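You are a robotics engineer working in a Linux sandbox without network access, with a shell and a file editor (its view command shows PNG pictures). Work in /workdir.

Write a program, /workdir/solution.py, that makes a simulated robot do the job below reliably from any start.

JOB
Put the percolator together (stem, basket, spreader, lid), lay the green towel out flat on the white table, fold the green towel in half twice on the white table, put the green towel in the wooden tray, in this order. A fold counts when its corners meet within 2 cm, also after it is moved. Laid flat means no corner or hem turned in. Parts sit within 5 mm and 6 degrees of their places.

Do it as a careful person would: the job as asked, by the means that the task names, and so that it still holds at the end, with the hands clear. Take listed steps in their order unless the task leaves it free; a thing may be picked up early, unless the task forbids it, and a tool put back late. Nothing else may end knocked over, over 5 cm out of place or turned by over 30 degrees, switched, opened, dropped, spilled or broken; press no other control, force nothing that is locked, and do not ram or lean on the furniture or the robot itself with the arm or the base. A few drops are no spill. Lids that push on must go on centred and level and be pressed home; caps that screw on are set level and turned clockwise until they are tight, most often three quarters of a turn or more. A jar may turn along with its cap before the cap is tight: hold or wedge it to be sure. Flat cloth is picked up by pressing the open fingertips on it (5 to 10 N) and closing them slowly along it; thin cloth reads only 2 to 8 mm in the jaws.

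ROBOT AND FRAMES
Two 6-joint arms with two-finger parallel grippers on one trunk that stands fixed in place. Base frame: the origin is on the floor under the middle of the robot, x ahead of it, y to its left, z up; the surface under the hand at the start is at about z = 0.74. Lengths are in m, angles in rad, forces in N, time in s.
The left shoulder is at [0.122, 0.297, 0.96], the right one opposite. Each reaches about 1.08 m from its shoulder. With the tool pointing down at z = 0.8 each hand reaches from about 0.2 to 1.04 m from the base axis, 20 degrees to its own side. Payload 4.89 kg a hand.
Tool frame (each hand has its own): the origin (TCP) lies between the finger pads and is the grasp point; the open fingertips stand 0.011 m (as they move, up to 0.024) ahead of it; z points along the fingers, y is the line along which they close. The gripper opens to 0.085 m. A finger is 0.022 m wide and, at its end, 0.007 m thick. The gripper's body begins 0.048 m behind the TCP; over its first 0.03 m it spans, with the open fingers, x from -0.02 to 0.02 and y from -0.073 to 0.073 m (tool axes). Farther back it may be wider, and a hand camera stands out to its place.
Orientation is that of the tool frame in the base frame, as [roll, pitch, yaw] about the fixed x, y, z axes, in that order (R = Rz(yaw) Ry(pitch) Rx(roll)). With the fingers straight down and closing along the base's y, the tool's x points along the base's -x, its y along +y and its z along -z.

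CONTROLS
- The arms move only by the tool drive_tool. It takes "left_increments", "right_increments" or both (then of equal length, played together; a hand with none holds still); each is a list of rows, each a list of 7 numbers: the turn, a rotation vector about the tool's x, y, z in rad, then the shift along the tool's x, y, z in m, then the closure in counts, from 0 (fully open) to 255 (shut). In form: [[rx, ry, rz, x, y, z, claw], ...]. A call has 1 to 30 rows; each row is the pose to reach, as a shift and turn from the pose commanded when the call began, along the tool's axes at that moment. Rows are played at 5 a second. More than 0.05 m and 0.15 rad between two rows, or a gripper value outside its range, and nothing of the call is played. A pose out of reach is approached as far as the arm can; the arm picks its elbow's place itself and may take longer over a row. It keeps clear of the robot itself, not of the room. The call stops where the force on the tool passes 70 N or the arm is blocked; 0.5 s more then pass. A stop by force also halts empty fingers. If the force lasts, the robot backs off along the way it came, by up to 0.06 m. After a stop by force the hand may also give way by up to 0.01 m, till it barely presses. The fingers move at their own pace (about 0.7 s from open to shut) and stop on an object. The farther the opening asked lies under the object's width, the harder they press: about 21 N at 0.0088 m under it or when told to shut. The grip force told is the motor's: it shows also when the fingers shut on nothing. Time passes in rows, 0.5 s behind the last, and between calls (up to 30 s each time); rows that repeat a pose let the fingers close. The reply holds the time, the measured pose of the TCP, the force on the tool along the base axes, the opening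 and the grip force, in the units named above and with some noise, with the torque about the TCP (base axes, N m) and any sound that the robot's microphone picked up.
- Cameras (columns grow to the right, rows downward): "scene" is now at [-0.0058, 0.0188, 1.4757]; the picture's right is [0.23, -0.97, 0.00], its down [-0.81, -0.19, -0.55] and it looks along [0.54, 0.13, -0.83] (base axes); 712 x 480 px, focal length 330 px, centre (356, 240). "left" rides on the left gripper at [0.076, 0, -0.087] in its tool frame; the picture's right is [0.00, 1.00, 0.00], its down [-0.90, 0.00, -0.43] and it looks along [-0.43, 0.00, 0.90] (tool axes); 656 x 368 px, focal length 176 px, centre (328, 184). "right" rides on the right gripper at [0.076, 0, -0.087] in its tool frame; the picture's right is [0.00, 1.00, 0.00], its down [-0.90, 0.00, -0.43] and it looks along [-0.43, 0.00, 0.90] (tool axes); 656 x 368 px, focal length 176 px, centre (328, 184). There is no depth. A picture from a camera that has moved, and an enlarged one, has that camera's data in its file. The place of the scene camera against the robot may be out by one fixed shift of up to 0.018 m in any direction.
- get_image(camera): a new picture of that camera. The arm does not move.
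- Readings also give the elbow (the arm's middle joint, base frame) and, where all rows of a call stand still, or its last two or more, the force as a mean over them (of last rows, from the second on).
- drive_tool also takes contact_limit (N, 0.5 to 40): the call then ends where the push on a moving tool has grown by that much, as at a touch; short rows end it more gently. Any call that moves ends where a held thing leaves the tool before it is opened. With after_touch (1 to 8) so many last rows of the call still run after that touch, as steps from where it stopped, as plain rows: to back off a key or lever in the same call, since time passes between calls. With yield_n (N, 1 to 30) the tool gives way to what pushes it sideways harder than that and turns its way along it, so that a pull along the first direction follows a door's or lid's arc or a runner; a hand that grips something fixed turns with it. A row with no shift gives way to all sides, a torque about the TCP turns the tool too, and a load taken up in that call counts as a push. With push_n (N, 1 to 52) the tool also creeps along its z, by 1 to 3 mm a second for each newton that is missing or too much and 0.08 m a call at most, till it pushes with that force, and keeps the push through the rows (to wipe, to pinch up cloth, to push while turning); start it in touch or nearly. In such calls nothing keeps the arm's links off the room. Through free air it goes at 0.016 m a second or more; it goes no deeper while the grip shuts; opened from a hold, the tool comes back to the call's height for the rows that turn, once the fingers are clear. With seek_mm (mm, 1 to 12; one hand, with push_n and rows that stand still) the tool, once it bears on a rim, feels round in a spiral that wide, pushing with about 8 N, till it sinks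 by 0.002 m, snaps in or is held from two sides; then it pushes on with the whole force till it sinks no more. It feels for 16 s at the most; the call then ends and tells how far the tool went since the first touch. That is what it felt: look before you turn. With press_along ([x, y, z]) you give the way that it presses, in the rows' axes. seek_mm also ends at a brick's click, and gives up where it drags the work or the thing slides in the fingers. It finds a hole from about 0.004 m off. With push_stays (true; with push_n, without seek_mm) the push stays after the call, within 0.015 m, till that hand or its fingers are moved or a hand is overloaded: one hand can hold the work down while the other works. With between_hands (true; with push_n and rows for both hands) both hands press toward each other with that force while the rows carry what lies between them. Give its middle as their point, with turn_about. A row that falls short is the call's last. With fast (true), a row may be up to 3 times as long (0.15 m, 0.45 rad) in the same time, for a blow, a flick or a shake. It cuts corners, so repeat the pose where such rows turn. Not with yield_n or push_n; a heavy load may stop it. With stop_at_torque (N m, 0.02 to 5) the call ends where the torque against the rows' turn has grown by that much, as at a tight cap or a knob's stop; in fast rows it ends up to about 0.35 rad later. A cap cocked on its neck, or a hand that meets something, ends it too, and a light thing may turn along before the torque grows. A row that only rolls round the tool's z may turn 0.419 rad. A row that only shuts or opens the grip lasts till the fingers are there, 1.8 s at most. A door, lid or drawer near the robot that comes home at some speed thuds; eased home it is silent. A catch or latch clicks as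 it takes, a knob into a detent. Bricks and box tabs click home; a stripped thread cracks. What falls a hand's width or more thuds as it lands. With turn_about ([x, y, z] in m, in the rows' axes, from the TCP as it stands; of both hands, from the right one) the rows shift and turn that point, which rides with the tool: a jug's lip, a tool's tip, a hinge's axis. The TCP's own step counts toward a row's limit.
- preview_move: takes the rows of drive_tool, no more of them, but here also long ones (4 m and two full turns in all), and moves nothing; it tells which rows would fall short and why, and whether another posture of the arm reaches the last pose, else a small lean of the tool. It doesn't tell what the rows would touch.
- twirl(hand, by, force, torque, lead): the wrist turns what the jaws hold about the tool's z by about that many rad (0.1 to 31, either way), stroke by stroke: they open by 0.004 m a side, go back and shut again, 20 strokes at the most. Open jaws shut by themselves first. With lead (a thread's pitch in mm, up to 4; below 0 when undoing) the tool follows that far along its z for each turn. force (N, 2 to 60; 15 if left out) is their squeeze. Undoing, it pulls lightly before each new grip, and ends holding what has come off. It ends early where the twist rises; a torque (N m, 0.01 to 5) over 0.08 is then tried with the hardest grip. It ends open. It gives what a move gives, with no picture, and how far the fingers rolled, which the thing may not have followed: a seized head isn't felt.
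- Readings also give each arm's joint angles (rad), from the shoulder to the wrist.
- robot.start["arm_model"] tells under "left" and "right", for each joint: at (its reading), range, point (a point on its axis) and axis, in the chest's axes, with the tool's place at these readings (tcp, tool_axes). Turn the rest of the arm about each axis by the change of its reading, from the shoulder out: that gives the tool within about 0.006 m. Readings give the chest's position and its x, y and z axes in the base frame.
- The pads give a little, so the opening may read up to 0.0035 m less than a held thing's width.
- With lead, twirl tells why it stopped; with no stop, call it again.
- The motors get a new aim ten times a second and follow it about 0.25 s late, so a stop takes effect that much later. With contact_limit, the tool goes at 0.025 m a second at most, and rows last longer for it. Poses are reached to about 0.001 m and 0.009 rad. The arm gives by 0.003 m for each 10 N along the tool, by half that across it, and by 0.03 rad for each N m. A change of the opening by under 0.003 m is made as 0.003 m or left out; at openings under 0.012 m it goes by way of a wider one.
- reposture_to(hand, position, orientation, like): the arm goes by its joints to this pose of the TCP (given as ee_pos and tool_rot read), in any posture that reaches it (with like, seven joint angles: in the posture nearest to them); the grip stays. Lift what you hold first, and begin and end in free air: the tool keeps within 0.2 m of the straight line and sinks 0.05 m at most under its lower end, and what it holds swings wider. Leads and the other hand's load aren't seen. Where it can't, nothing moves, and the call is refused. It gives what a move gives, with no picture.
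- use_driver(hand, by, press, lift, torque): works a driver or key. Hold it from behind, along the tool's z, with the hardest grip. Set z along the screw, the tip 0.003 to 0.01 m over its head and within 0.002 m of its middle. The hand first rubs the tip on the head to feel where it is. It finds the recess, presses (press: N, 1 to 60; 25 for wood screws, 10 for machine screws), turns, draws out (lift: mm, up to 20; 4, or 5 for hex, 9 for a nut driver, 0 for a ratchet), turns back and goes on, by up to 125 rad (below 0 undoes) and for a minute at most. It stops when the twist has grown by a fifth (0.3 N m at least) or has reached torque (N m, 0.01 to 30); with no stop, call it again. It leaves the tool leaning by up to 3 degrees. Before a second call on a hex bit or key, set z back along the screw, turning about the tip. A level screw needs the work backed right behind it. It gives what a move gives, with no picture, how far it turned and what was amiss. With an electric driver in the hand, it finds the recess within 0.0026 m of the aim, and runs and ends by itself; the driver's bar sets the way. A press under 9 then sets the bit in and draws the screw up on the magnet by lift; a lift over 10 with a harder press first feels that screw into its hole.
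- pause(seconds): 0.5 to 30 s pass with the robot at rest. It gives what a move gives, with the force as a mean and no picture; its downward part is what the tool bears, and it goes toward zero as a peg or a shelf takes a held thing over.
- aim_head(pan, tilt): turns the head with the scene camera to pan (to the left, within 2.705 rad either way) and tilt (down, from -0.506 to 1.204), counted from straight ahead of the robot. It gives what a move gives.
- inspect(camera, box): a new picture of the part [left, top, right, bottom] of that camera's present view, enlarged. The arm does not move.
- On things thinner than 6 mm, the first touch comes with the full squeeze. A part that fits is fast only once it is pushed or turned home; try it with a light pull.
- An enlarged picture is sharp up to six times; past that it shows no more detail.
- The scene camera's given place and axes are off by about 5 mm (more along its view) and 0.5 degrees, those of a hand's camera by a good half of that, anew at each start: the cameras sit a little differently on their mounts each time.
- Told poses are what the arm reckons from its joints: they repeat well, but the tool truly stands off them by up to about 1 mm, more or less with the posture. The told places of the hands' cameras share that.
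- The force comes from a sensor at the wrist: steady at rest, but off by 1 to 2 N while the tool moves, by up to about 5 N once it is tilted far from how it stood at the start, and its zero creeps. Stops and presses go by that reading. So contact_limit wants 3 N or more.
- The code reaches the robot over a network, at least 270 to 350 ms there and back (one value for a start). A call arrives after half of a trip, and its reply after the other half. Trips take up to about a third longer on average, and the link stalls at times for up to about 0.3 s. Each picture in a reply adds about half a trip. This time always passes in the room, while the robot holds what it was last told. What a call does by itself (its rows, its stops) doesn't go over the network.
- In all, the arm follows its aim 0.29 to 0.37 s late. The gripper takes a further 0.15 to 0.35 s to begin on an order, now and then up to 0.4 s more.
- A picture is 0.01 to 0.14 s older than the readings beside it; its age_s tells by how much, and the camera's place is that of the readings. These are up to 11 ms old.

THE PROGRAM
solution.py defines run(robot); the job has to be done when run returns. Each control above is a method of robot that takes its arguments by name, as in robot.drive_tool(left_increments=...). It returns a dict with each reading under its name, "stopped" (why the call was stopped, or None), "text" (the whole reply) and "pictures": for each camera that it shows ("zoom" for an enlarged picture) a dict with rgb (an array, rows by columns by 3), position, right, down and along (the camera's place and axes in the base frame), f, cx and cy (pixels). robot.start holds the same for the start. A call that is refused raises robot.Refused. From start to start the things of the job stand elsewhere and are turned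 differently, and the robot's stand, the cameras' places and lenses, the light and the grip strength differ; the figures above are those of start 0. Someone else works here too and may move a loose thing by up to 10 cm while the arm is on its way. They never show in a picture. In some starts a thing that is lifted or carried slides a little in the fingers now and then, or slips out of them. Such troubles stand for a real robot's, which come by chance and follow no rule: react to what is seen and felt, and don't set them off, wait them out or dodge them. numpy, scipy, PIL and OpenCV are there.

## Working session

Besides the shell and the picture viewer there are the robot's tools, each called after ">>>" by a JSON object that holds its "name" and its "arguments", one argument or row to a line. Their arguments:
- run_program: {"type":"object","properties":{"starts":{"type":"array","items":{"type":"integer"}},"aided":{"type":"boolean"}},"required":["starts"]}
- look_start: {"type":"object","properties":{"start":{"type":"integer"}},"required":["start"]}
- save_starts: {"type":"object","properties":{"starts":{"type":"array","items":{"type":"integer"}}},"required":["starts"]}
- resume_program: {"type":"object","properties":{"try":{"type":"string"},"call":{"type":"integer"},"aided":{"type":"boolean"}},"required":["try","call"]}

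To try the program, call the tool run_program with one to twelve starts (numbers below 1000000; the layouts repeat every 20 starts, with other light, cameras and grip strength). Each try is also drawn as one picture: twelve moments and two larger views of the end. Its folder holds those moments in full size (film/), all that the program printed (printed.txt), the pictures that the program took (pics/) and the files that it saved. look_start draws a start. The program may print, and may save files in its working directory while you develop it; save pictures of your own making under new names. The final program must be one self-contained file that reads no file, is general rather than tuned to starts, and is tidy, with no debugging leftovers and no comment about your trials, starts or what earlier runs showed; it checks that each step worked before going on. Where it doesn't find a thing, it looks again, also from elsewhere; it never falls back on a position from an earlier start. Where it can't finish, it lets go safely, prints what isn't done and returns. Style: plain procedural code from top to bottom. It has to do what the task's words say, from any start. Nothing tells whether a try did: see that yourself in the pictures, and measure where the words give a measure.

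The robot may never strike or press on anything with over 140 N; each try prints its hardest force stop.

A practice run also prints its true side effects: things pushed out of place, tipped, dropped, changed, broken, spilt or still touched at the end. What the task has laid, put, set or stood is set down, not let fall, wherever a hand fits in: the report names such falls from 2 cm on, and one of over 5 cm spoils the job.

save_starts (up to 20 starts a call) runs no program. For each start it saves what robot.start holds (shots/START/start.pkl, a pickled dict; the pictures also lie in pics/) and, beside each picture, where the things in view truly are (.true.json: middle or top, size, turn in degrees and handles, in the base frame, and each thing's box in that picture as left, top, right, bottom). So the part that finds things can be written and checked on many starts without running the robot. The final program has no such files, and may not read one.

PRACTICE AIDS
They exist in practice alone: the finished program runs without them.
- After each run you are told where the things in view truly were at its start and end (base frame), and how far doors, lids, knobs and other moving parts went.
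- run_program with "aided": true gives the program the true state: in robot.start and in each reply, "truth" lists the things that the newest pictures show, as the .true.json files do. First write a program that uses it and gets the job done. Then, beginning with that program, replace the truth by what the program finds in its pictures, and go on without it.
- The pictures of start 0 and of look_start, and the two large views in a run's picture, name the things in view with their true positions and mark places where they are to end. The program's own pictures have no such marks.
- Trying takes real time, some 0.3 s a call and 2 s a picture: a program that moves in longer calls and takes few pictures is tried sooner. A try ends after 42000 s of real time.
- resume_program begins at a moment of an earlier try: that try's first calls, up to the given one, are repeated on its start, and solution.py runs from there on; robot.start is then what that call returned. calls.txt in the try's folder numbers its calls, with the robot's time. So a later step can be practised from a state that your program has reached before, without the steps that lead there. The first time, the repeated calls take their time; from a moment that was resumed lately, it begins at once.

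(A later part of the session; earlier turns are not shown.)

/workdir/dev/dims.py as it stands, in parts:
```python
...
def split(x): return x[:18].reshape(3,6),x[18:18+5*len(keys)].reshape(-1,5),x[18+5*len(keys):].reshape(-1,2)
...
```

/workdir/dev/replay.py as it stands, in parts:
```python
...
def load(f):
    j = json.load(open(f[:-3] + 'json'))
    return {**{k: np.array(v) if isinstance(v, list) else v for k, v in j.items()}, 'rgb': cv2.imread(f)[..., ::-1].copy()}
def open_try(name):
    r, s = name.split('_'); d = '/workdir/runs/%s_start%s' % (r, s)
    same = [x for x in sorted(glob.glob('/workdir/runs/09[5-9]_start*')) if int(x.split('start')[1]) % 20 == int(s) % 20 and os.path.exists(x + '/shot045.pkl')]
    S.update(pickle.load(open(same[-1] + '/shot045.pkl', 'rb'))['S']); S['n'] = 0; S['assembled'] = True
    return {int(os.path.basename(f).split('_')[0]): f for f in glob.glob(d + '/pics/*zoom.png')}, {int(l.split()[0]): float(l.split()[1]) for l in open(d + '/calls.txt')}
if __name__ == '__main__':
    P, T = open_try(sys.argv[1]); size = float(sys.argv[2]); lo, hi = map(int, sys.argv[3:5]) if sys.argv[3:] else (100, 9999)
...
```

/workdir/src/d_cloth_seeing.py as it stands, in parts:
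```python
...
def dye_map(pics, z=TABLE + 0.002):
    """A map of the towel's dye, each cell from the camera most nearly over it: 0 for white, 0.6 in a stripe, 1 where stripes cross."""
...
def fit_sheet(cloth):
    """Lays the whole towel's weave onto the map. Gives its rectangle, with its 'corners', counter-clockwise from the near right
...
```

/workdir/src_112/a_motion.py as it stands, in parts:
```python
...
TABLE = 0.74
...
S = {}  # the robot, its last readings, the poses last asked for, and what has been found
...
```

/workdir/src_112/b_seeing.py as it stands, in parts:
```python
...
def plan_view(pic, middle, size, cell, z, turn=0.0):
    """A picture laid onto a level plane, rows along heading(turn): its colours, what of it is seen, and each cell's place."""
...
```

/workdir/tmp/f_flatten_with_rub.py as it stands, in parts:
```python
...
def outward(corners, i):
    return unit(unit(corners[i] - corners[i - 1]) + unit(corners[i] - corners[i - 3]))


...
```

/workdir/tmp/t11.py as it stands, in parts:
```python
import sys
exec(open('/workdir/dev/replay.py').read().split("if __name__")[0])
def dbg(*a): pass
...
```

View /workdir/tmp/a.png

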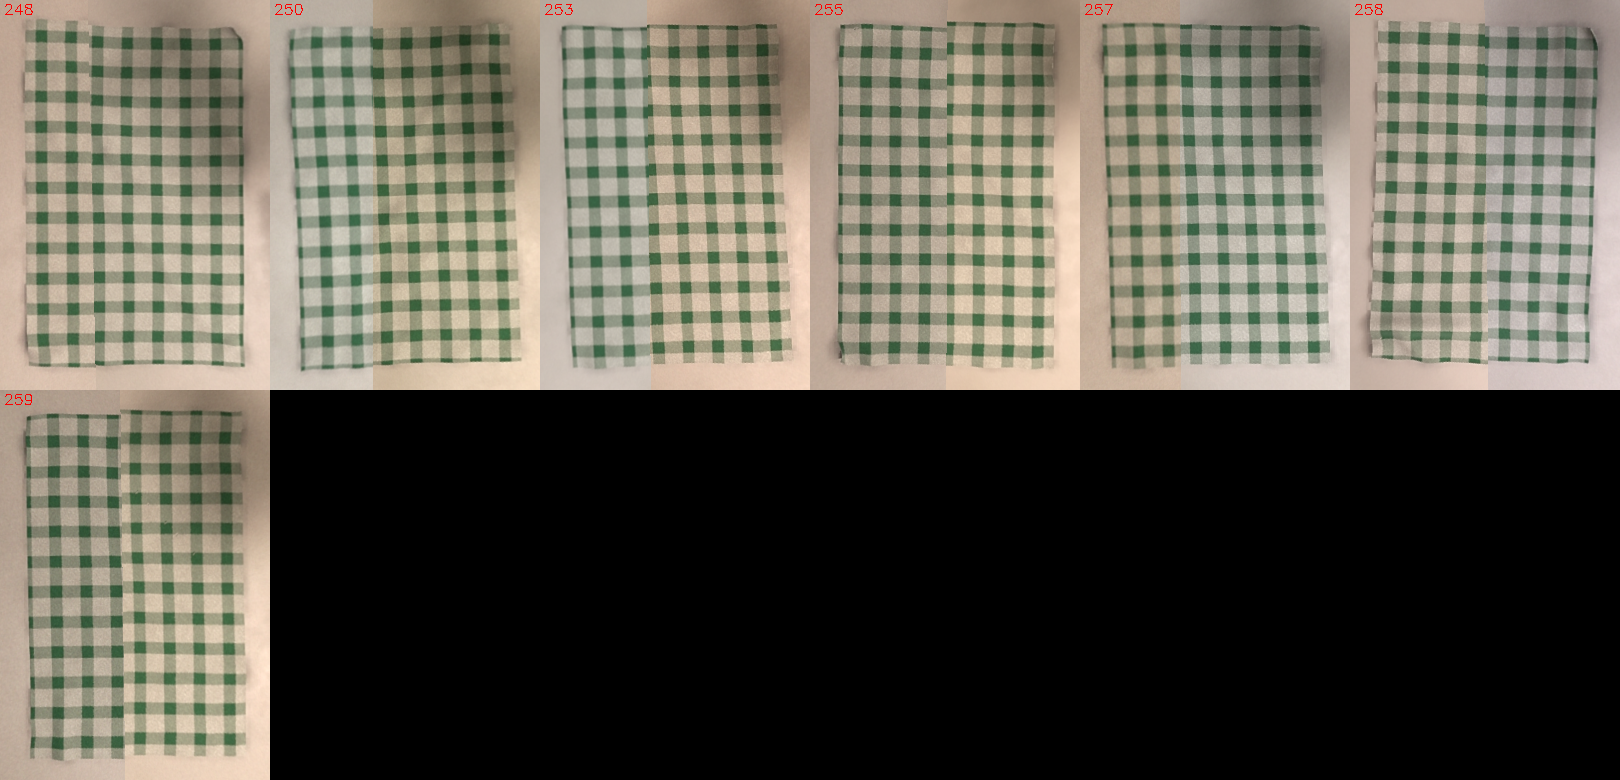

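```bash
cd /workdir && cat src/b_seeing.py
```

```text
# ---------------------------------------------------------------- pictures

def project(pic, points):
    d = np.asarray(points, float) - pic['position']
    depth = np.maximum(d @ pic['along'], 0.01)
    return np.stack([pic['cx'] + pic['f'] * (d @ pic['right']) / depth, pic['cy'] + pic['f'] * (d @ pic['down']) / depth], -1)


def remounted(pic, mount):
    """The picture with its camera shifted and turned by a correction given in the camera's own axes."""
    A = np.array([pic['right'], pic['down'], pic['along']]).T
    right, down, along = (A @ Rot.from_rotvec(mount[3:]).as_matrix()).T
    return dict(pic, position=pic['position'] + A @ mount[:3], right=right, down=down, along=along)


def picture(hand, centre=None, radius=0.0):
    """A picture from a hand's camera: whole, or enlarged to what lies within radius of a point."""
    if centre is None:
        pic = S['robot'].get_image(camera=hand)['pictures'][hand]
    else:
        q, lens = measured(hand), S['lens'][hand]
        R, size = axes(q), np.array(lens['rgb'].shape[1::-1], float)
        camera = dict(lens, position=q[:3] + R @ lens['position'], **{k: R @ lens[k] for k in ('right', 'down', 'along')})
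        uv = project(camera, [centre + radius * np.append(heading(a), 0) for a in np.arange(12) * np.pi / 6])
        low, high = np.clip([uv.min(0), uv.max(0)], 0, size)
        half = size / 2 * np.clip(((high - low) / size).max(), 1 / 5, 0.99)
        middle = np.clip((low + high) / 2, half, size - half)
        pic = S['robot'].inspect(camera=hand, box=[int(v) for v in (*(middle - half), *(middle + half))])['pictures']['zoom']
    pic = remounted(dict(pic, position=np.asarray(pic['position'])), S['mount'][hand])
    dbg_picture(pic)
    return pic


def camera_over(hand, xy, z, yaw, free=room):
    """The pose that puts the hand's camera over a point, or as near to that as the arm has room for."""
    return within_reach(hand, pose(np.asarray(xy) + 0.076 * heading(yaw), z, yaw), free)


def sample(image, uv):
    uv = np.asarray(uv - 0.5, np.float32)
    return cv2.remap(image, uv[..., 0], uv[..., 1], cv2.INTER_LINEAR)


def open_view(pic, uv):
    """Which of these points lie in the picture and clear of the hand's own open fingers."""
    h, w = pic['rgb'].shape[:2]
    side, down = np.abs(uv[..., 0] - pic['cx']) / pic['f'], (uv[..., 1] - pic['cy']) / pic['f']
    hand = (down > 0.1) & (side < 0.55 + 1.25 * (down - 0.1)) & ((side > 0.27) | (down > 0.53))
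    return (uv[..., 0] > 1) & (uv[..., 0] < w - 1) & (uv[..., 1] > 1) & (uv[..., 1] < h - 1) & ~hand


def plan_view(pic, middle, size, cell, z, turn=0.0):
    """A picture laid onto a level plane, rows along heading(turn): its colours, what of it is seen, and each cell's place."""
    a, b = [(np.arange(n) - (n - 1) / 2) * cell for n in np.round(np.array(size) / cell).astype(int)]
    xy = middle + a[:, None, None] * heading(turn) + b[None, :, None] * perp(heading(turn))
    uv = np.clip(project(pic, np.dstack([xy, np.full(xy.shape[:2], z)])), -9, 9999)
    blur = max(0.4, 0.4 * pic['f'] * cell / (pic['position'][2] - z))
    return sample(cv2.GaussianBlur(pic['rgb'].astype(np.float32), (0, 0), blur), uv), open_view(pic, uv), xy


def mosaic(pics, middle, size, cell, z):
    """Maps of a level plane, mostly from the camera that looks most straight down: 'edges' (complex numbers that
    turn twice as fast as the edge does), 'tint' (greener than red, beside the table) and 'holes' (dark spots)."""
    maps, total = {'edges': 0, 'tint': 0, 'holes': 0}, 0.02
    for pic in pics:
        rgb, seen, xy = plan_view(pic, middle, size, cell, z)
        if not seen.any():
            continue
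        tone = np.log(rgb + 40)
        slope = (cv2.Sobel(tone, cv2.CV_32F, 0, 1) + 1j * cv2.Sobel(tone, cv2.CV_32F, 1, 0)) / 8
        slant = np.linalg.norm(xy - pic['position'][:2], axis=2) / (pic['position'][2] - z)
        weight = cv2.erode(seen.astype(np.uint8), np.ones((5, 5))) / (1 + slant ** 2) ** 3
        hue, grey = tone[..., 1] - tone[..., 0], cv2.blur(tone.mean(2), (3, 3))
        maps['edges'] += weight * (slope * slope).sum(2) / ((np.abs(slope) ** 2).sum(2) + 0.02 ** 2)
        maps['tint'] += weight * (hue - np.median(hue[seen]))
        maps['holes'] += weight * (cv2.morphologyEx(grey, cv2.MORPH_CLOSE, np.ones((7, 7))) - grey)
        total += weight
    return {'xy': xy, 'cell': cell, **{k: m / total for k, m in maps.items()}}


# ---------------------------------------------------------------- finding shapes by their edges
# A shape is its edges' points and tangents in its own frame. Its place is
# [x, y, z of its base, slope of its axis toward x, toward y, turn about the axis].

def circles(*rings):
    """The shape made of level circles, each given as (radius, height)."""
    points, tangents = [], []
    for radius, height in rings:
        a = np.linspace(0, 2 * np.pi, int(16 + 1600 * radius), endpoint=False)
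        points.append(np.stack([radius * np.cos(a), radius * np.sin(a), height + 0 * a], 1))
        tangents.append(np.stack([-np.sin(a), np.cos(a), 0 * a], 1))
    return np.concatenate(points), np.concatenate(tangents)


def rectangle(size):
    """The shape made of a level rectangle's sides, without their ends."""
    t, (x, y) = np.linspace(-0.45, 0.45, 60)[:, None], np.eye(3)[:2]
    sides = [(s * a * (a[:2] @ size) / 2 + t * b * (b[:2] @ size), b + 0 * t) for a, b in ((x, y), (y, x)) for s in (1, -1)]
    return tuple(np.concatenate(part) for part in zip(*sides))


def axes_at(place):
    z = unit([place[3], place[4], 1.0])
    x = unit(np.cross([0, 1, 0], z))
    return np.array([x, np.cross(z, x), z]).T @ Rot.from_euler('z', place[5]).as_matrix()


def shape_scores(maps, shape, turn=0.0):
    """For every cell of a mosaic, how well the shape centred there lies on the edges."""
    points, tangents = [(part[:, :2] @ [1, 1j]) * np.exp(1j * turn) for part in shape]
    cells = np.round(np.array([points.real, points.imag]) / maps['cell']).astype(int)
    n = np.abs(cells).max(1) + 3
    kernel = np.zeros(2 * n + 1, complex)
    np.add.at(kernel, tuple(cells + n[:, None]), -tangents.conj() ** 2 / len(points))
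    kernel = cv2.GaussianBlur(kernel.real, (0, 0), 0.7) + 1j * cv2.GaussianBlur(kernel.imag, (0, 0), 0.7)
    return fftconvolve(maps['edges'], kernel[::-1, ::-1], 'same').real


def find_rectangle(maps, size, turns, filled=None):
    """The best place and turn for a rectangle of this size, by its edges and by what fills it."""
    best, xy = {'score': -1.0}, maps['xy']
    for turn in turns:
        score = shape_scores(maps, rectangle(size), turn)
        if filled is not None:
            area = inset({'at': xy.mean((0, 1)), 'turn': turn, 'size': size}, xy) > 0
            score = (score + fftconvolve(filled, area / area.sum(), 'same')) / 2
        if score.max() > best['score']:
            best = {'score': score.max(), 'at': xy.reshape(-1, 2)[score.argmax()], 'turn': turn, 'size': np.array(size)}
    return best


def outline(pic, shape, place):
    """Where a shape's points lie in a picture, and the edges' normals there."""
    uv, ahead = [project(pic, place[:3] + points @ axes_at(place).T) for points in (shape[0], shape[0] + 1e-4 * shape[1])]
    return uv, (ahead - uv)[:, ::-1] * [1, -1] / np.linalg.norm(ahead - uv, axis=1, keepdims=True)


def nearest_edges(slopes, uv, normals, reach):
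    """The edge nearest to each point along its normal, and whether there is one within reach pixels."""
    t = np.arange(-reach - 1, reach + 1.01, 0.5)
    gx, gy = [sample(g, uv[:, None] + t[None, :, None] * normals[:, None]) for g in slopes]
    nx, ny = normals[:, 0, None, None], normals[:, 1, None, None]
    across, along = np.linalg.norm(gx * nx + gy * ny, axis=2), np.linalg.norm(gy * nx - gx * ny, axis=2)
    a, b, c = across[:, :-2], across[:, 1:-1], across[:, 2:]
    peak = (b >= a) & (b > c) & (b > 0.01) & (along[:, 1:-1] < 0.5 * b)
    i, k = np.arange(len(uv)), (peak * np.minimum(b, 0.06) * np.exp(-(t[1:-1] / (reach + 1)) ** 2)).argmax(1)
    a, b, c = a[i, k], b[i, k], c[i, k]
    return uv + (t[k + 1] + 0.25 * (c - a) / np.maximum(2 * b - a - c, 1e-6))[:, None] * normals, peak[i, k]


def fit_shape(shape, pic, slopes, place, slack):
    """Lays a shape onto the edges next to it. slack tells how far each number of its place may be out.
    Gives the place and the share of the shape's points that lie on an edge."""
    spread = np.diag(np.pad(slack, (0, 6 - len(slack))))[np.flatnonzero(slack)]
    change = np.zeros(len(spread))
    for reach in (5, 3, 2, 2):
        uv, normals = outline(pic, shape, place + change @ spread)
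        edges, found = nearest_edges(slopes, uv, normals, reach)

        def misses(x):
            gaps = ((outline(pic, shape, place + x @ spread)[0] - edges) * normals).sum(1)
            return np.concatenate([gaps[found], 0.5 * x])
        best = least_squares(misses, change, loss='cauchy', f_scale=0.3 * reach, max_nfev=12)
        change = best.x
    return place + change @ spread, (np.abs(best.fun[:-len(change)]) < 0.8).sum() / len(uv)


def edges_of(pic):
    """A picture's slopes, and its edges as vectors that turn twice as fast as their normals."""
    tone = np.log(cv2.GaussianBlur(pic['rgb'].astype(np.float32), (0, 0), 0.9) + 40)
    gx, gy = slopes = [cv2.Sobel(tone, cv2.CV_32F, dx, 1 - dx, scale=1 / 8) for dx in (1, 0)]
    strength = (gx * gx + gy * gy).sum(2) + 0.02 ** 2
    return slopes, cv2.GaussianBlur(np.dstack([(gx * gx - gy * gy).sum(2) / strength, 2 * (gx * gy).sum(2) / strength]), (0, 0), 1.2)


def find_shape(shape, pic, guesses, span, slack):
    """Searches a picture for a shape within span (level, upright) of some guesses at its place, and fits it."""
    slopes, field = edges_of(pic)
    step = 3 * apart(pic['position'], guesses[0][:3] + shape[0].mean(0)) / pic['f']
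    level, upright = [np.arange(-(s // d), s // d + 1) * d for s, d in zip(span, (step, 2.5 * step))]
    shifts = np.stack(np.meshgrid(level, level, upright), -1).reshape(-1, 3)
    starts = []
    for guess in guesses:
        nx, ny = outline(pic, shape, guess)[1].T
        points = guess[:3] + shape[0] @ axes_at(guess).T
        scores = np.concatenate([(sample(field, project(pic, points + part[:, None])) * np.stack([nx * nx - ny * ny, 2 * nx * ny], 1)).sum((1, 2))
                                 for part in np.array_split(shifts, len(shifts) // 4000 + 1)])
        starts += [(scores[k], shifted(guess, shifts[k])) for k in np.argsort(scores)[-2:]]
    starts = sorted(starts, key=lambda s: -s[0])[:5]
    return max((fit_shape(shape, pic, slopes, start, slack) for _, start in starts), key=lambda fit: fit[1])


def calibrate(hand, shape, place, radius, views, prepare=dict):
    """Finds how the hand's camera truly sits, from views of a level shape of known height. Gives the shape's place."""
    seen = []
    for offset, z, yaw in views:
        move({hand: camera_over(hand, place[:2] + offset, z, yaw)}, width=0.085)
        pic = prepare(picture(hand, place[:3] + shape[0].mean(0), radius))
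        found, share = find_shape(shape, pic, [place], (0.014, 0.015), [0.01, 0.01, 0.01, 0.02, 0.02, 0.03])
        dbg('  view', found - place, share)
        if share > 0.45:
            seen.append((pic, *outline(pic, shape, found)))
    if len(seen) < len(views) - 1:
        return None
    spread = np.diag([0.01, 0.01, 0, 0, 0, 0.03] + [0.003] * 3 + [0.006] * 3)[[0, 1, *range(5, 12)]]

    def misses(x, used):
        change = x @ spread
        gaps = [((outline(remounted(pic, change[6:]), shape, place + change[:6])[0] - uv) * normals).sum(1) for pic, uv, normals in used]
        return np.concatenate([*(g * 2 / math.sqrt(len(g)) for g in gaps), 0.7 * x])
    for choices in ([seen], [seen[:k] + seen[k + 1:] for k in range(len(seen))]):
        best = min((least_squares(misses, np.zeros(len(spread)), args=(used,)) for used in choices), key=lambda fit: fit.cost)
        miss = math.sqrt((best.fun[:-len(spread)] ** 2).sum() / len(choices[0])) / 2
        dbg('calibrated', hand, best.x @ spread, miss)
        if miss < 0.7:
            S['mount'][hand] = S['mount'][hand] + (best.x @ spread)[6:]
            return place + (best.x @ spread)[:6]
    return None


# ---------------------------------------------------------------- the table, the draining board and the tray

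TABLE_SIZE, BOARD_SIZE, TRAY_SIZE = (0.82, 1.27), (0.35, 0.25), (0.3, 0.225)
BOARD, TRAY_RIM = TABLE + 0.009, TABLE + 0.028
ANY_TURN = np.radians(np.arange(-90, 90, 3))


def wood_only(pic):
    """The picture with wood in one even shade and all else in another."""
    tone = np.log(cv2.GaussianBlur(pic['rgb'].astype(np.float32), (0, 0), 0.6) + 20)
    hue = tone[..., 0] - tone[..., 1]
    wood = np.clip((hue - np.median(hue[tone[..., 1] > np.percentile(tone[..., 1], 70)])) / 0.16 - 0.15, 0, 1)
    return dict(pic, rgb=np.dstack([120 + 40 * wood] * 3))


def find_furniture():
    """Finds the table, the draining board and the tray in the pictures from high above. True if all are there."""
    pics = [remounted(pic, S['mount'][hand]) for hand, pic in S['survey']]
    maps = mosaic(pics, np.array([0.7, 0.1]), (1.4, 2.0), 0.005, TABLE)
    S['table'] = find_rectangle(maps, TABLE_SIZE, np.radians(np.arange(-8, 8.1)))
    maps = mosaic(pics, S['table']['at'], TABLE_SIZE, 0.004, BOARD)
    S['board'] = find_rectangle(maps, BOARD_SIZE, ANY_TURN, maps['tint'] > 0.04)
    maps = mosaic(pics, S['table']['at'], TABLE_SIZE, 0.004, TRAY_RIM)
    S['tray'] = find_rectangle(maps, TRAY_SIZE, ANY_TURN, maps['tint'] < -0.1)
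    dbg_furniture()
    return S['table']['score'] > 0.25 and S['board']['score'] > 0.45 and S['tray']['score'] > 0.6


def survey():
    """Looks over the whole table, and trues the right hand's camera on the tray's rim."""
    S['survey'] = []
    for x in (0.47, 0.62, 0.36):
        move({h: [at_height(here(h), max(here(h)[2], 1.1)), pose((x, y), 1.2)] for h, y in zip(HANDS, (0.35, -0.2))}, width=0.085)
        S['survey'] += [(h, picture(h)) for h in HANDS]
        if find_furniture():
            break
    else:
        raise Unfinished('the table, the draining board and the tray were not all found')
    views = [((-0.04, 0.0), 1.12, 0), ((0.0, 0.05), 0.98, -QUARTER), ((-0.03, 0.0), 0.98, 0), ((0.0, -0.05), 0.98, QUARTER), ((0.06, 0.0), 1.04, 1.6 * QUARTER)]
    calibrate('right', rectangle(TRAY_SIZE), np.array([*S['tray']['at'], TRAY_RIM, 0, 0, S['tray']['turn']]), 0.2, views, wood_only)
```

```bash
cd /workdir && cat > tmp/t12.py <<'EOF'
import sys
exec(open('/workdir/dev/replay.py').read().split("if __name__")[0])
def dbg(*a): pass
def dbg_sheet(rim,tips,hems,short): S['t']=(tips[:,0].round(2),hems.max(1).round(2),(short*1000).round())
rows=[]
for name in sys.argv[1:]:
    P,T=open_try(name)
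    for k in sorted(P)[::-1]:
        if k+1 in P:
            pics=[load(P[k]),load(P[k+1])]; cloth=dye_map(pics)
            if cloth['spread']>0.88:
                sh=fit_sheet(cloth); print(name,k,*S['t'])
                ims=[]
                for i,c in enumerate(sh['corners']):
                    for p in pics:
                        im=plan_view(p,c-0.015*outward(sh['corners'],i),(0.08,0.08),0.0004,TABLE+0.002)[0][::-1,::-1]
                        im=np.ascontiguousarray(np.clip(im*200/np.percentile(im,90),0,255).astype(np.uint8))
                        cv2.putText(im,'%s c%d %.2f'%(name,i,S['t'][0][i]),(3,14),0,0.45,(255,0,0),1); ims.append(im)
                rows.append(np.hstack(ims)); break
cv2.imwrite('/workdir/tmp/a.png',np.vstack(rows)[...,::-1])
EOF
python3 tmp/t12.py 113_248 113_258 113_255 112_242; cat src/f_flatten.py src/e_hems.py
```

```text
113_248 431 [0.12 0.63 0.   0.22] [0.15 0.27 0.04 0.17] [13. 13. -1. 19.]


# ---------------------------------------------------------------- laying the towel flat

INSET_ALONG, INSET_ACROSS = 0.032, 0.011  # where a corner is pinched: along one hem, and in from it
DRAG = 0.15  # how far the towel is drawn toward the robot before the first fold


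def room_at_hem(sheet):
    """The least room for taking the towel's near hem, beginning with either hand, and for laying it down at the far one."""
    corners, u = sheet['corners'], heading(sheet['turn'])
    steps = [{h: (edge_pose(SIDE[h], corners[i] - s * u, 0.02, u, lean), 0) for h, i in zip(HANDS, ends)} for ends, s, lean in (((3, 0), DRAG - 0.02, -0.1), ((2, 1), DRAG, 0.25))]
    for hand in HANDS:
        _, there, back = hem_taking(sheet, hand)
        steps += there[::3] + back[::3]
    return min(room_for(steps), room_round(corners))


def room_round(corners):
    return clear_of_things(np.linspace(corners, np.roll(corners, 1, 0), 8)).min() - 0.01


def find_work_place():
    """Notes the middle of the bare lane between the board and the tray, and the spot where the flat towel is handled best."""
    edges = [S[k]['at'][1] - side * np.abs(heading(S[k]['turn'])[::-1]) @ S[k]['size'] / 2 for k, side in (('board', 1), ('tray', -1))]
    S['middle'] = np.array([max(0.55, S['table']['at'][0] - 0.15), np.mean(edges)])
    spots = np.mgrid[0.73:0.77:0.015, -0.06:0.04:0.015, 0:1].reshape(3, -1).T + [0, S['middle'][1], 0]
    S['spot'] = max(spots, key=lambda spot: room_at_hem(lying(FLAT, spot)))[:2]


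def look_at_towel(near, height=0.002):
    """The dye map from both hands' cameras, side by side over the towel, which is first looked for near this point."""
    z, radius = 1.1, 0.22
    for _ in range(4):
        spots = {h: np.array([near[0], S['middle'][1] + SIDE[h] * 0.12]) for h in HANDS}
        bring({h: camera_over(h, spots[h], z, SIDE[h] * QUARTER) for h in HANDS})
        cloth = dye_map([picture(h, np.append(spots[h] + [0, SIDE[h] * 0.04], TABLE), radius) for h in HANDS], TABLE + height)
        if len(cloth['points']) < 1500:
            near, z, radius = S['middle'], 1.2, 0.5
        elif z > 1.1 or abs(cloth['points'][:, 0].mean() - near[0]) > 0.1:
            near, z, radius = cloth['points'].mean(0), 1.1, 0.22
        else:
            return cloth
    raise Unfinished('the towel was not found on the table')


def corner_pinches(hand, cloth, corner, lengthwise, free=room_beside):
    """The poses for pinching a corner along either hem, each with its worth: more along the long hem, which runs about
    lengthwise, and less where the arm is cramped or other cloth lies by that hem."""
    pinches = []
    for along, across in (corner['hems'], corner['hems'][::-1]):
        xy, point = corner['at'] + INSET_ALONG * along + INSET_ACROSS * across, bearing(-along - across)
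        outside = -np.sign(perp(along) @ across) * perp(along)
        crowded = dye_at(cloth, corner['at'] + np.mgrid[0.02:0.075:12j, 0.008:0.024:5j].T @ [along, outside]).mean()
        worth = corner['score'] + 0.12 * ((along - across) @ lengthwise > 0) - min(crowded, 0.15) - 10 * np.clip(0.035 - clear_of_things(xy), 0, 0.03)
        for yaw in wrap(bearing(along) + QUARTER * np.array([-1, 1])):
            q = max((pointing(xy, 0.005, yaw, lean * heading(yaw)) for lean in (0, -0.14, 0.14, -0.28, 0.28)), key=lambda p: min(0.025, free(hand, p)))
            cramped = 10 * max(0, 0.02 - free(hand, q)) + 0.02 * abs(yaw - SIDE[hand] * 0.5) + 0.05 * max(0, abs(yaw + wrap(SIDE[hand] * QUARTER - point)) - 2.2)
            if free(hand, q) > 0.003 and inset(S['tray'], xy) < -0.045:
                pinches.append({'worth': worth - cramped - 0.2 * np.hypot(*q[4:]), 'hand': hand, 'pose': q, 'point': point, 'score': corner['score']})
    return pinches


def trail_out(hand, way):
    """Lets the towel hang from one hand, and draws it out on the table for the other one."""
    base = np.array([0.06, -0.42 * SIDE[hand]])

    def wish(middles, way):
        far = [np.linalg.norm(middles + s * heading(way) - base, axis=1) for s in (-0.25, 0.0)]
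        return 10 * np.maximum(0, np.maximum(*far) - 0.82) + 10 * np.maximum(0, 0.36 - far[0]) + 0.3 * (1 - SIDE[hand] * math.sin(way)) + 3 * max(0, -SIDE[hand] * math.sin(way))
    return lay([present_hold([hand], way)], 0.5, 0.2, wish, 0.015)


def in_the_middle(middles, way):
    far = np.hypot(middles[:, 0] - 0.06 * math.cos(way) - 0.06, np.abs(middles[:, 1] - 0.06 * math.sin(way)) + 0.42)
    return 0.5 * np.linalg.norm(middles - S['middle'], axis=1) + 5 * np.maximum(0, far - 0.8) + 0.3 * abs(math.sin(way)) + 0.1 * math.cos(way) + 0.1


def onto_the_spot(middles, way):
    return 3 * np.linalg.norm(middles + [0.02, 0] - S['spot'], axis=1) + 3 * abs(wrap(way))


def hang_out(pinches):
    """With these pinches in the hands, draws the towel taut and lays it down: onto its spot if no more than a short hem runs
    between them. Gives the way that it was laid, or None, and the span between the hands."""
    line = unit(tip('left')[:2] - tip('right')[:2])
    hold = present_hold(HANDS, bearing(line) - QUARTER)
    turns = {h: wrap(bearing(SIDE[h] * line) - p['point'] + p['pose'][3] - here(h)[3]) for h, p in pinches.items()}
    hold['hands'] = {h: (beside, yaw + np.clip(turns[h], -0.8, 0.8)) for h, (beside, yaw) in hold['hands'].items()}
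    hold, span = stretch(hold)
    if not has_cloth(*HANDS) or not 0.15 < span < 0.545:
        return None, span
    if span < SHORT:
        return lay([hold, reverse(hold)], LONG - 0.045, SHORT, onto_the_spot, 0.008), span
    return lay([hold, reverse(hold)], SHORT - 0.045, SHORT, in_the_middle, 0.05), span


def next_pinch(hand, way, spot):
    """Looks at the towel that the other hand has drawn out this way, alone or (with a spot to look at) together with this one.
    Gives the best pinch at a corner that it trails, or None."""
    held, alone = tip(other(hand))[:2], spot is None
    spot = held - 0.36 * heading(way) if alone else spot
    bring({hand: camera_over(hand, spot, 1.12, SIDE[hand] * QUARTER, room_beside)})
    cloth = dye_map([picture(hand, np.append(spot, TABLE), 0.25 if alone else 0.33)])
    if len(cloth['points']) < 500:
        return None
    end, corners = far_tip(cloth, held), find_corners(cloth)
    dbg_corners(cloth, corners + [end])
    if alone:
        corners = [c for c in corners + [end] if apart(c['at'], end['at']) < 0.025 and apart(end['at'], held) > 0.3]
    else:
        corners = [dict(c, score=c['score'] + 0.2 * (apart(c['at'], held) < 0.31)) for c in corners
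                   if c['score'] > 0.62 and (held - c['at']) @ heading(way) > 0.07 and apart(c['at'], held) > 0.19]
    pinches = [p for c in corners for p in corner_pinches(hand, cloth, c, (held - c['at']) * (apart(c['at'], held) - 0.31))]
    return max(pinches, key=lambda p: p['worth'], default=None)


def open_by_corners(cloth):
    """Takes the towel hand over hand till it is laid down by a short hem. Drawn out by any point, it trails a corner; laid down
    by these two, it trails that corner's neighbours. Of two opposite corners, the one that lay more open is kept."""
    corners = find_corners(cloth)[:4] + [far_tip(cloth, S['middle'] + 0.5 * heading(a)) for a in np.arange(4) * QUARTER]
    dbg_corners(cloth, corners)
    pinches = [p for h in HANDS for c in corners for p in corner_pinches(h, cloth, c, (cloth['points'].mean(0) - c['at']) * (cloth['spread'] > 0.45), room)]
    if not pinches:
        raise Unfinished('the towel lies out of reach')
    best, spot = max(pinches, key=lambda p: p['worth'] - 0.02 * SIDE[p['hand']]), None
    dbg('  first', best)
    held, hand = {best['hand']: best}, other(best['hand'])
    park(hand)
    way = trail_out(best['hand'], best['point']) if take_hold(best['hand'], best['pose']) else None
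    for _ in range(4):
        held[hand] = way is not None and next_pinch(hand, way, spot)
        dbg('  next', held[hand])
        if not (held[hand] and take_hold(hand, held[hand]['pose'])):
            return
        way, span = hang_out(held)
        if way is not None and span < SHORT:
            open_out({h: heading(way) for h in HANDS}, 0.045)
        if way is None or span < SHORT:
            return
        hand = min(HANDS, key=lambda h: held[h]['score']) if span > LONG else other(hand)
        spot = 0.4 * tip(hand)[:2] + 0.6 * tip(other(hand))[:2] - 0.15 * heading(way)
        put_down([hand])


def find_near_hem(cloth):
    """The towel as it would lie if it were all as flat as its near hem; None unless that hem lies open."""
    points = cloth['points']
    at, _, right, fit = find_end(cloth, FLAT, points[points[:, 0] < points[:, 0].min() + 0.09].mean(0) - [0.03, 0], np.pi, 55)
    corners = at + np.outer(CORNERS[:, 0] > 0, LONG * perp(unit(right))) - np.outer(CORNERS[:, 1], SHORT / 2 * right)
    dbg('  near hem', fit, corners[0], corners[3])
    return {'at': corners.mean(0), 'turn': bearing(perp(right)), 'size': FLAT, 'corners': corners, 'cloth': cloth} if fit > 0.88 else None


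def lay_again(way):
    """Lets the towel hang by the hem that the hands hold, and lays it down toward the robot (way -1) or, end for end, away from it (way 1)."""
    half, u = apart(tip('left'), tip('right')) / 2, np.array([1.0, 0.0])

    def laying(middle):
        end = middle + way * (LONG / 2 - 0.021) * u
        return [{h: easy_edge_pose(h, end + [-way * s, SIDE[h] * half], height, u, -way * np.interp(s, [0, 0.3], [0.3, 0])) for h in HANDS}
                for s, height in lay_profile(LONG - 0.021, 0.014)]

    def cost(middle):
        keys, corners = laying(middle), middle + CORNERS * [LONG / 2 - 0.06, SHORT / 2]
        off = {h: shifted(q, [0.02 * way]) for h, q in keys[-1].items()}
        return apart(middle, S['spot']) - 10 * min(0.018, room_round(corners), *(margin(key) for key in (keys[0], keys[3], off)))
    middle = min(np.mgrid[0.56:0.71:0.02, -0.06:0.061:0.03].reshape(2, -1).T + [0, S['middle'][1]], key=cost)
    keys = laying(middle)
    dbg('  lay again', way, middle, min(margin(key) for key in keys))
    if follow(keys[:1], step=0.03, turn=0.1, hold=5) and follow(keys[1:], step=0.025, turn=0.1, hold=1) and has_cloth(*HANDS):
        let_slip(way * u)
        dbg_scene('again')
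        slide({'at': middle, 'turn': 0, 'size': FLAT}, [[*S['spot'], 0]], 0.045, 0.12)


def smooth(corners, i, layers, rolled=False):
    """Strokes a corner outward, so that a tip that curls up is laid down; one that is rolled in is first unrolled."""
    out = unit(unit(corners[i] - corners[i - 1]) + unit(corners[i] - corners[i - 3]))
    stroke = [(-0.055, 0.025), (-0.05, 0.001 + 0.002 * layers), (0.02, 0.001 + 0.002 * layers), (0.02, 0.05)]
    if rolled:
        stroke[:0] = [(-0.07, 0.03), (-0.065, 0.004), (-0.032, 0.004), (0.0, 0.024), (0.0, 0.04), (-0.05, 0.04), (-0.045, 0.01), (0.015, 0.01), (0.015, 0.035), (-0.05, 0.035)]
    ways = [(h, [reaching(h, corners[i] + s * out, height, yaw, 0.53) for s, height in stroke]) for h in HANDS for yaw in (-QUARTER, QUARTER)]
    hand, keys = max(ways, key=lambda t: min(0.025, *(room(t[0], q) for q in t[1])) + 0.005 * SIDE[t[0]] * out[1] - 0.001 * SIDE[t[0]] * t[1][0][3])
    keys = [shifted(q, np.abs(axes(q)[2]) @ [0.011, 0.007, 0] * UP) for q in keys]
    if min(room_beside(hand, q) for q in keys) < 0.02:
        park(other(hand))
    if min(room_beside(hand, q) for q in keys) > 0 and clear_of_things(corners[i] + 0.02 * out) > 0.015 and bring({hand: at_height(keys[0], TABLE + 0.08)}, 0.0):
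        move({hand: keys}, step=0.012)
        dbg_snap(hand, 'smoothed')


def lay_flat():
    """Works on the towel till it lies flat on its spot with nothing turned in. Gives its rectangle."""
    near, laid, smoothed = S['middle'], 0, False
    for _ in range(32):
        cloth = look_at_towel(near)
        dbg('LOOK', _, '#%d' % S['n'], 'spread', cloth['spread'])
        near, sheet = S['spot'], cloth['spread'] > 0.55 and find_near_hem(cloth)
        if sheet and cloth['spread'] > 0.88:
            sheet = fit_sheet(cloth)
        flawed = sheet['flaws'] > 1 + 0.3 * (laid > 2) if sheet and 'flaws' in sheet else np.ones((4, 20), bool)
        if not sheet or laid > 4:
            open_by_corners(cloth)
            laid, smoothed = 0, False
        elif room_at_hem(sheet) < min(0.005, room_at_hem(lying(FLAT, np.append(S['spot'], 0))) - 0.015):
            slide(sheet, [[*S['spot'], 0]], 0.045, 0.12)
        elif smoothed and not flawed.any():
            return sheet
        elif laid and not smoothed and not flawed[:, 5:16].any():
            for i in np.argsort(-np.maximum(sheet['flaws'][:, 0], 0.6), kind='stable'):
                smooth(sheet['corners'], i, 1, sheet['flaws'][i, 0] > 1)
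            smoothed = True
        elif take_hem(sheet, 'left'):
            lay_again(1 if smoothed or laid == 2 else -1)
            laid, smoothed = laid + 1, False
        put_down()
    raise Unfinished('the towel does not lie flat')


# ---------------------------------------------------------------- holding an edge by its faces
# A pinch holds a pleat, which seldom opens well when it is let go; an edge that lies flat between the pads does.
# A step gives each hand's pose and opening.

def edge_pose(side, xy, height, inward, lean=0.8, roll=0.0):
    """The pose for holding an edge, with the fingers pointing across it and the camera on this side of them (1 for left)."""
    return pointing(xy, height, bearing(inward) - side * (QUARTER - roll), lean * inward)


def easy_edge_pose(hand, xy, height, inward, lean):
    """The pose for holding an edge with the lean nearest to this one that leaves the arm room."""
    poses = [edge_pose(SIDE[hand], xy, height, inward, t) for t in np.arange(-0.3, 1.0, 0.05)]
    return max(poses, key=lambda q: min(room(hand, q), 0.02) - 0.005 * abs(q[4:] @ inward - lean))


def tracing(hand, start, run, inward, held, grip):
    """The steps by which the other hand, holding an edge at this pose next to the point start, raises it, and this hand gets astride
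    the edge, runs along it and shuts. grip tells how far along this hand goes in, and how far along, in and up the other one goes."""
    (entry, give, ahead, height), along, end = grip, unit(run), np.linalg.norm(run)
    raised = pointing(start + give * along + ahead * inward, height, held[3], held[4:] - max(0, held[4:] @ inward + 0.15) * inward)
    low = pointing((held[:3] + SHUT * axes(held)[:, 2])[:2], 0.02, held[3], held[4:])
    return [{hand: (jaws_over(edge_pose(np.sign(perp(inward) @ run), start + min(s, end) * along + deep * inward, 0.009 + 0.005 * roll, inward, roll=roll), w), w),
             other(hand): (shifted(low + up * (raised - low), 0.03 * up * (1 - up) * UP), 0.0)}
            for s, deep, roll, w, up in ((entry, -0.04, 0.8, 0.085, 1), (entry, 0.026, 0.8, 0.085, 1), (entry + 0.035, 0.026, 0.5, 0.06, 1),
                                         (entry + 0.08, 0.023, 0.15, 0.04, 0.5), (entry + 0.12, 0.021, 0, 0.025, 0), (end, 0.021, 0, 0.02, 0), (end, 0.021, 0, 0.0, 0))]


def room_for(steps):
    return min(room(h, q) for step in steps for h, (q, _) in step.items())


def play_steps(steps):
    """Goes slowly through these steps. True if the hands arrived."""
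    now, paths = {h: (here(h), S['width'][h]) for h in steps[0]}, {h: [] for h in steps[0]}
    for step in steps:
        n = math.ceil(max(max(apart(step[h][0][:3], q[:3]) / 0.018, apart(step[h][0][3:], q[3:]) / 0.11, abs(step[h][1] - w) / 0.008, 1) for h, (q, w) in now.items()))
        for h, (q, w) in now.items():
            paths[h] += [(q + t * (step[h][0] - q), w + t * (step[h][1] - w)) for t in np.arange(1, n + 1) / n]
        now = step
    return play({h: path + path[-1:] for h, path in paths.items()})


def waiting(hand, steps):
    """Where a hand waits before it traces an edge."""
    return shifted(steps[0][hand][0], [0.01, 0.11 * SIDE[hand], 0.06])


def trace(hand, steps):
    """Plays the steps of tracing, but for the shutting. True if the hands arrived."""
    return play_steps([{**steps[0], hand: ((here(hand) + steps[0][hand][0]) / 2, 0.085)}] + steps[:-1])


def shut_on_edge(steps):
    """Ends the steps of tracing. True if both hands then hold the edge."""
    arrived = play_steps(steps[-1:])
    dbg_pinched(HANDS)
    dbg_snap(next(iter(steps[0])), 'traced')
    return arrived and has_cloth(*HANDS)


def cloth_beyond(hand):
    """How far the stripes reach beyond a hand that traces the towel's edge."""
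    along, _, inward = [unit(way) for way in axes(here(hand))[:2].T]
    middle = tip(hand)[:2] + 0.05 * along + 0.055 * inward
    green = greenness(plan_view(picture(hand, tip(hand), 0.09), middle, (0.1, 2 * PERIOD), 0.001, TABLE + 0.005, bearing(along))[0])
    striped = np.abs(np.fft.rfft(green)[:, 2])
    return 0.001 * np.cumsum(striped - 0.3 * np.median(striped[:30])).argmax()


def hem_taking(sheet, hand, dragged=0.0):
    """For the towel's near edge: this hand's pose for pinching its end of it, and the steps for tracing it to the other end and back,
    if the pinch has dragged it this far along."""
    corner, width = sheet['corners'][3 * (hand == 'left')], sheet['size'][1]
    inward = perp(unit(sheet['corners'][0] - sheet['corners'][3]))
    along, end = -SIDE[hand] * perp(inward), width - 0.035 - dragged
    pinches = [pointing(corner + 0.034 * along + 0.012 * inward, 0.005, bearing(inward) + sign * (np.pi - less), (0, 0)) for less in (0, 0.1, 0.2) for sign in (-1, 1)]
    first = max(pinches, key=lambda q: min(room(hand, q), 0.03))
    there = tracing(other(hand), corner + 0.046 * along, (end - 0.046) * along, inward, shifted(first, 0.012 * along), (0.004, 0.004, 0.028, 0.08))
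    return first, there, tracing(hand, corner + end * along, (0.066 - width) * along, inward, there[-1][other(hand)][0], (0.042, 0.015, 0.028, 0.055))


def take_hem(sheet, hand):
    """Gets both ends of the near edge flat between the pads, beginning with this hand. True if they are held."""
    first, there, _ = hem_taking(sheet, hand, 0.02)
    if not (bring({hand: shifted(first, 0.09 * UP), other(hand): waiting(other(hand), there)}) and take_hold(hand, first, sheet['cloth']) and trace(other(hand), there)):
        return False
    beyond = cloth_beyond(other(hand))
    dbg('  beyond', beyond)
    _, there, back = hem_taking(sheet, hand, np.clip(0.053 - beyond, 0, 0.02))
    if not (play_steps(there[-2:-1]) and shut_on_edge(there)):
        return False
    move({hand: at_height(here(hand), first[2] + 0.004)})
    open_out({hand: SIDE[hand] * perp(heading(sheet['turn']))}, 0.045)
    return move({hand: waiting(hand, back)}, width=0.085) and trace(hand, back) and shut_on_edge(back)


def let_slip(way):
    """Opens both hands, and lets the edge slide out of them onto the table as they go on this way."""
    inward = -perp(unit(tip('left')[:2] - tip('right')[:2]))
    play_steps([{h: (easy_edge_pose(h, tip(h)[:2] + s * way, height, inward, here(h)[4:] @ inward), 0.025) for h in HANDS}
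                for s, height in ((-0.008, 0.018), (-0.008, 0.018), (0.04, 0.022), (0.045, 0.09))])Traceback (most recent call last):
  File "/workdir/tmp/t12.py", line 16, in <module>
    im=plan_view(p,c-0.015*outward(sh['corners'],i),(0.08,0.08),0.0004,TABLE+0.002)[0][::-1,::-1]
                           ^^^^^^^
NameError: name 'outward' is not defined
```

View /workdir/tmp/a.png

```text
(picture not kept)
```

```bash
cd /workdir && sed -i "s/outward(sh\['corners'\],i)/unit(c-sh['at'])/" tmp/t12.py && python3 tmp/t12.py 113_248 113_258 113_255 112_242; grep -n "def fit_sheet" -B3 -A45 src/d_cloth_seeing.py
```

```text
113_248 431 [0.12 0.63 0.   0.22] [0.15 0.27 0.04 0.17] [13. 13. -1. 19.]
113_258 803 [0.13 0.41 0.01 0.49] [0.17 0.16 0.09 0.25] [19. 12. 12. 19.]
113_255 279 [0.02 0.03 0.04 0.1 ] [0.08 0.08 0.06 0.1 ] [ 3. 17. 10. 21.]
112_242 365 [0.42 0.   0.03 0.1 ] [0.18 0.04 0.09 0.18] [-3. 13.  7. 16.]
108-    return [within * weave(a, b, (i, j)) for i in (GREEN_HEM, size[0] - GREEN_HEM) for j in (GREEN_HEM, size[1] - GREEN_HEM)]
109-
110-
111:def fit_sheet(cloth):
112-    """Lays the whole towel's weave onto the map. Gives its rectangle, with its 'corners', counter-clockwise from the near right
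113-    one, and the 'flaws' at twenty points along the hem from each of them: over 1 where something is turned in."""
114-    middle, _, rough = cv2.minAreaRect(cloth['points'].astype(np.float32))
115-    wide = np.dstack(np.meshgrid(*[np.arange(-0.08, size + 0.081, CELL) - size / 2 for size in (LONG, SHORT)], indexing='ij'))
116-    models, best = whole_weaves(FLAT), (-1,)
117-    for turn in wrap(2 * np.radians(rough + np.add.outer([0, 90], np.arange(-12, 13, 2)))).ravel() / 2:
118-        U = np.array([heading(turn), perp(heading(turn))])
119-        grid = middle + 0.985 * wide @ U
120-        for model in models:
121-            _, score, _, (col, row) = cv2.minMaxLoc(cv2.matchTemplate(dye_at(cloth, grid), model, cv2.TM_CCOEFF_NORMED))
122-            best = max(best, (score, model, U, grid[row:row + model.shape[0], col:col + model.shape[1]]), key=lambda t: t[0])
123-    _, model, U, place = best
124-    slopes = np.gradient(soft(model, 0.004), CELL)
125-    for width in np.geomspace(0.07, 0.018, 16):
126-        gap = soft(model - dye_at(cloth, place), 0.004)
127-        place = place + np.dstack([soft(g * gap, width) / (soft(g * g, width) + 60) for g in slopes]) @ U
128-    dye = dye_at(cloth, place)
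129-    found = np.minimum(cv2.dilate(dye, np.ones((3, 3))), model)
130-    ends = np.array([[0, 0], [LONG, 0], [LONG, SHORT], [0, SHORT]])
131-    rim = ends[:, None] + np.linspace(0, 1, 21)[:-1, None] * (np.roll(ends, -1, 0) - ends)[:, None]
132-    cells = ((rim + 0.02) / CELL + 0.5)[..., ::-1]
133-    tips, hems = [sample(1 - (soft(found, width) + 0.005) / (soft(model, width) + 0.005), cells) for width in (0.006, 0.011)]
134-    rim = sample(place.astype(np.float32), cells)
135-    short = np.array([LONG, SHORT] * 2) - np.linalg.norm(np.roll(rim[:, 0], -1, 0) - rim[:, 0], axis=1)
136-    flaws = np.maximum(hems / 0.55, np.maximum(short, np.roll(short, 1))[:, None] / 0.025 * (np.arange(20) == 0))
137-    flaws[:, 0] = np.maximum(flaws[:, 0], tips[:, 0] / 0.68)
138-    dbg_sheet(rim, tips, hems, short)
139-    return {'at': rim[::2, 10].mean(0), 'turn': bearing(rim[2, 10] - rim[0, 10]) - QUARTER, 'size': FLAT, 'corners': rim[:, 0], 'flaws': flaws, 'cloth': cloth}
140-
141-
142-def first_stripes(box, i):
143-    """How far the stripes on top lie from a corner of the towel's outline, along its longer side and along its shorter one."""
144-    ways = np.array([unit(box['corners'][i ^ k] - box['corners'][i]) for k in (1, 3)])
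145-    patch = np.mgrid[0.02:0.099:CELL, 0.01:0.049:CELL].T
146-    waves = [(dye_at(box['cloth'], box['corners'][i] + patch @ w) * np.exp(2j * np.pi * patch[..., 0] / PERIOD)).mean() for w in (ways, ways[::-1])]
147-    return np.angle(waves) / (2 * np.pi) * PERIOD
148-
149-
150-def find_end(cloth, size, at, turn, cells):
151-    """Finds the last cells of an end of the towel, lying in this size, that faces about this way, with its hem's middle near a point.
152-    Gives that middle, the ways outward and to the left, as long as the cloth lies stretched, and how well it fits."""
153-    local = np.dstack(np.meshgrid(np.arange(-0.02, size[0] + 0.021, CELL)[-cells:] - size[0], np.arange(-0.02, size[1] + 0.021, CELL) - size[1] / 2, indexing='ij'))
154-    wide, models, best = np.pad(local, ((25, 25), (25, 25), (0, 0)), 'reflect', reflect_type='odd'), whole_weaves(size), (-1,)
155-    for t in turn + np.radians(np.arange(-16, 17, 2)):
156-        for U in (np.array([0.985 * heading(t), stretched * perp(heading(t))]) for stretched in (0.94, 0.985)):/workdir/tmp/t12.py:17: RuntimeWarning: invalid value encountered in divide
  im=np.ascontiguousarray(np.clip(im*200/np.percentile(im,90),0,255).astype(np.uint8))
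/workdir/tmp/t12.py:17: RuntimeWarning: invalid value encountered in cast
  im=np.ascontiguousarray(np.clip(im*200/np.percentile(im,90),0,255).astype(np.uint8))
```

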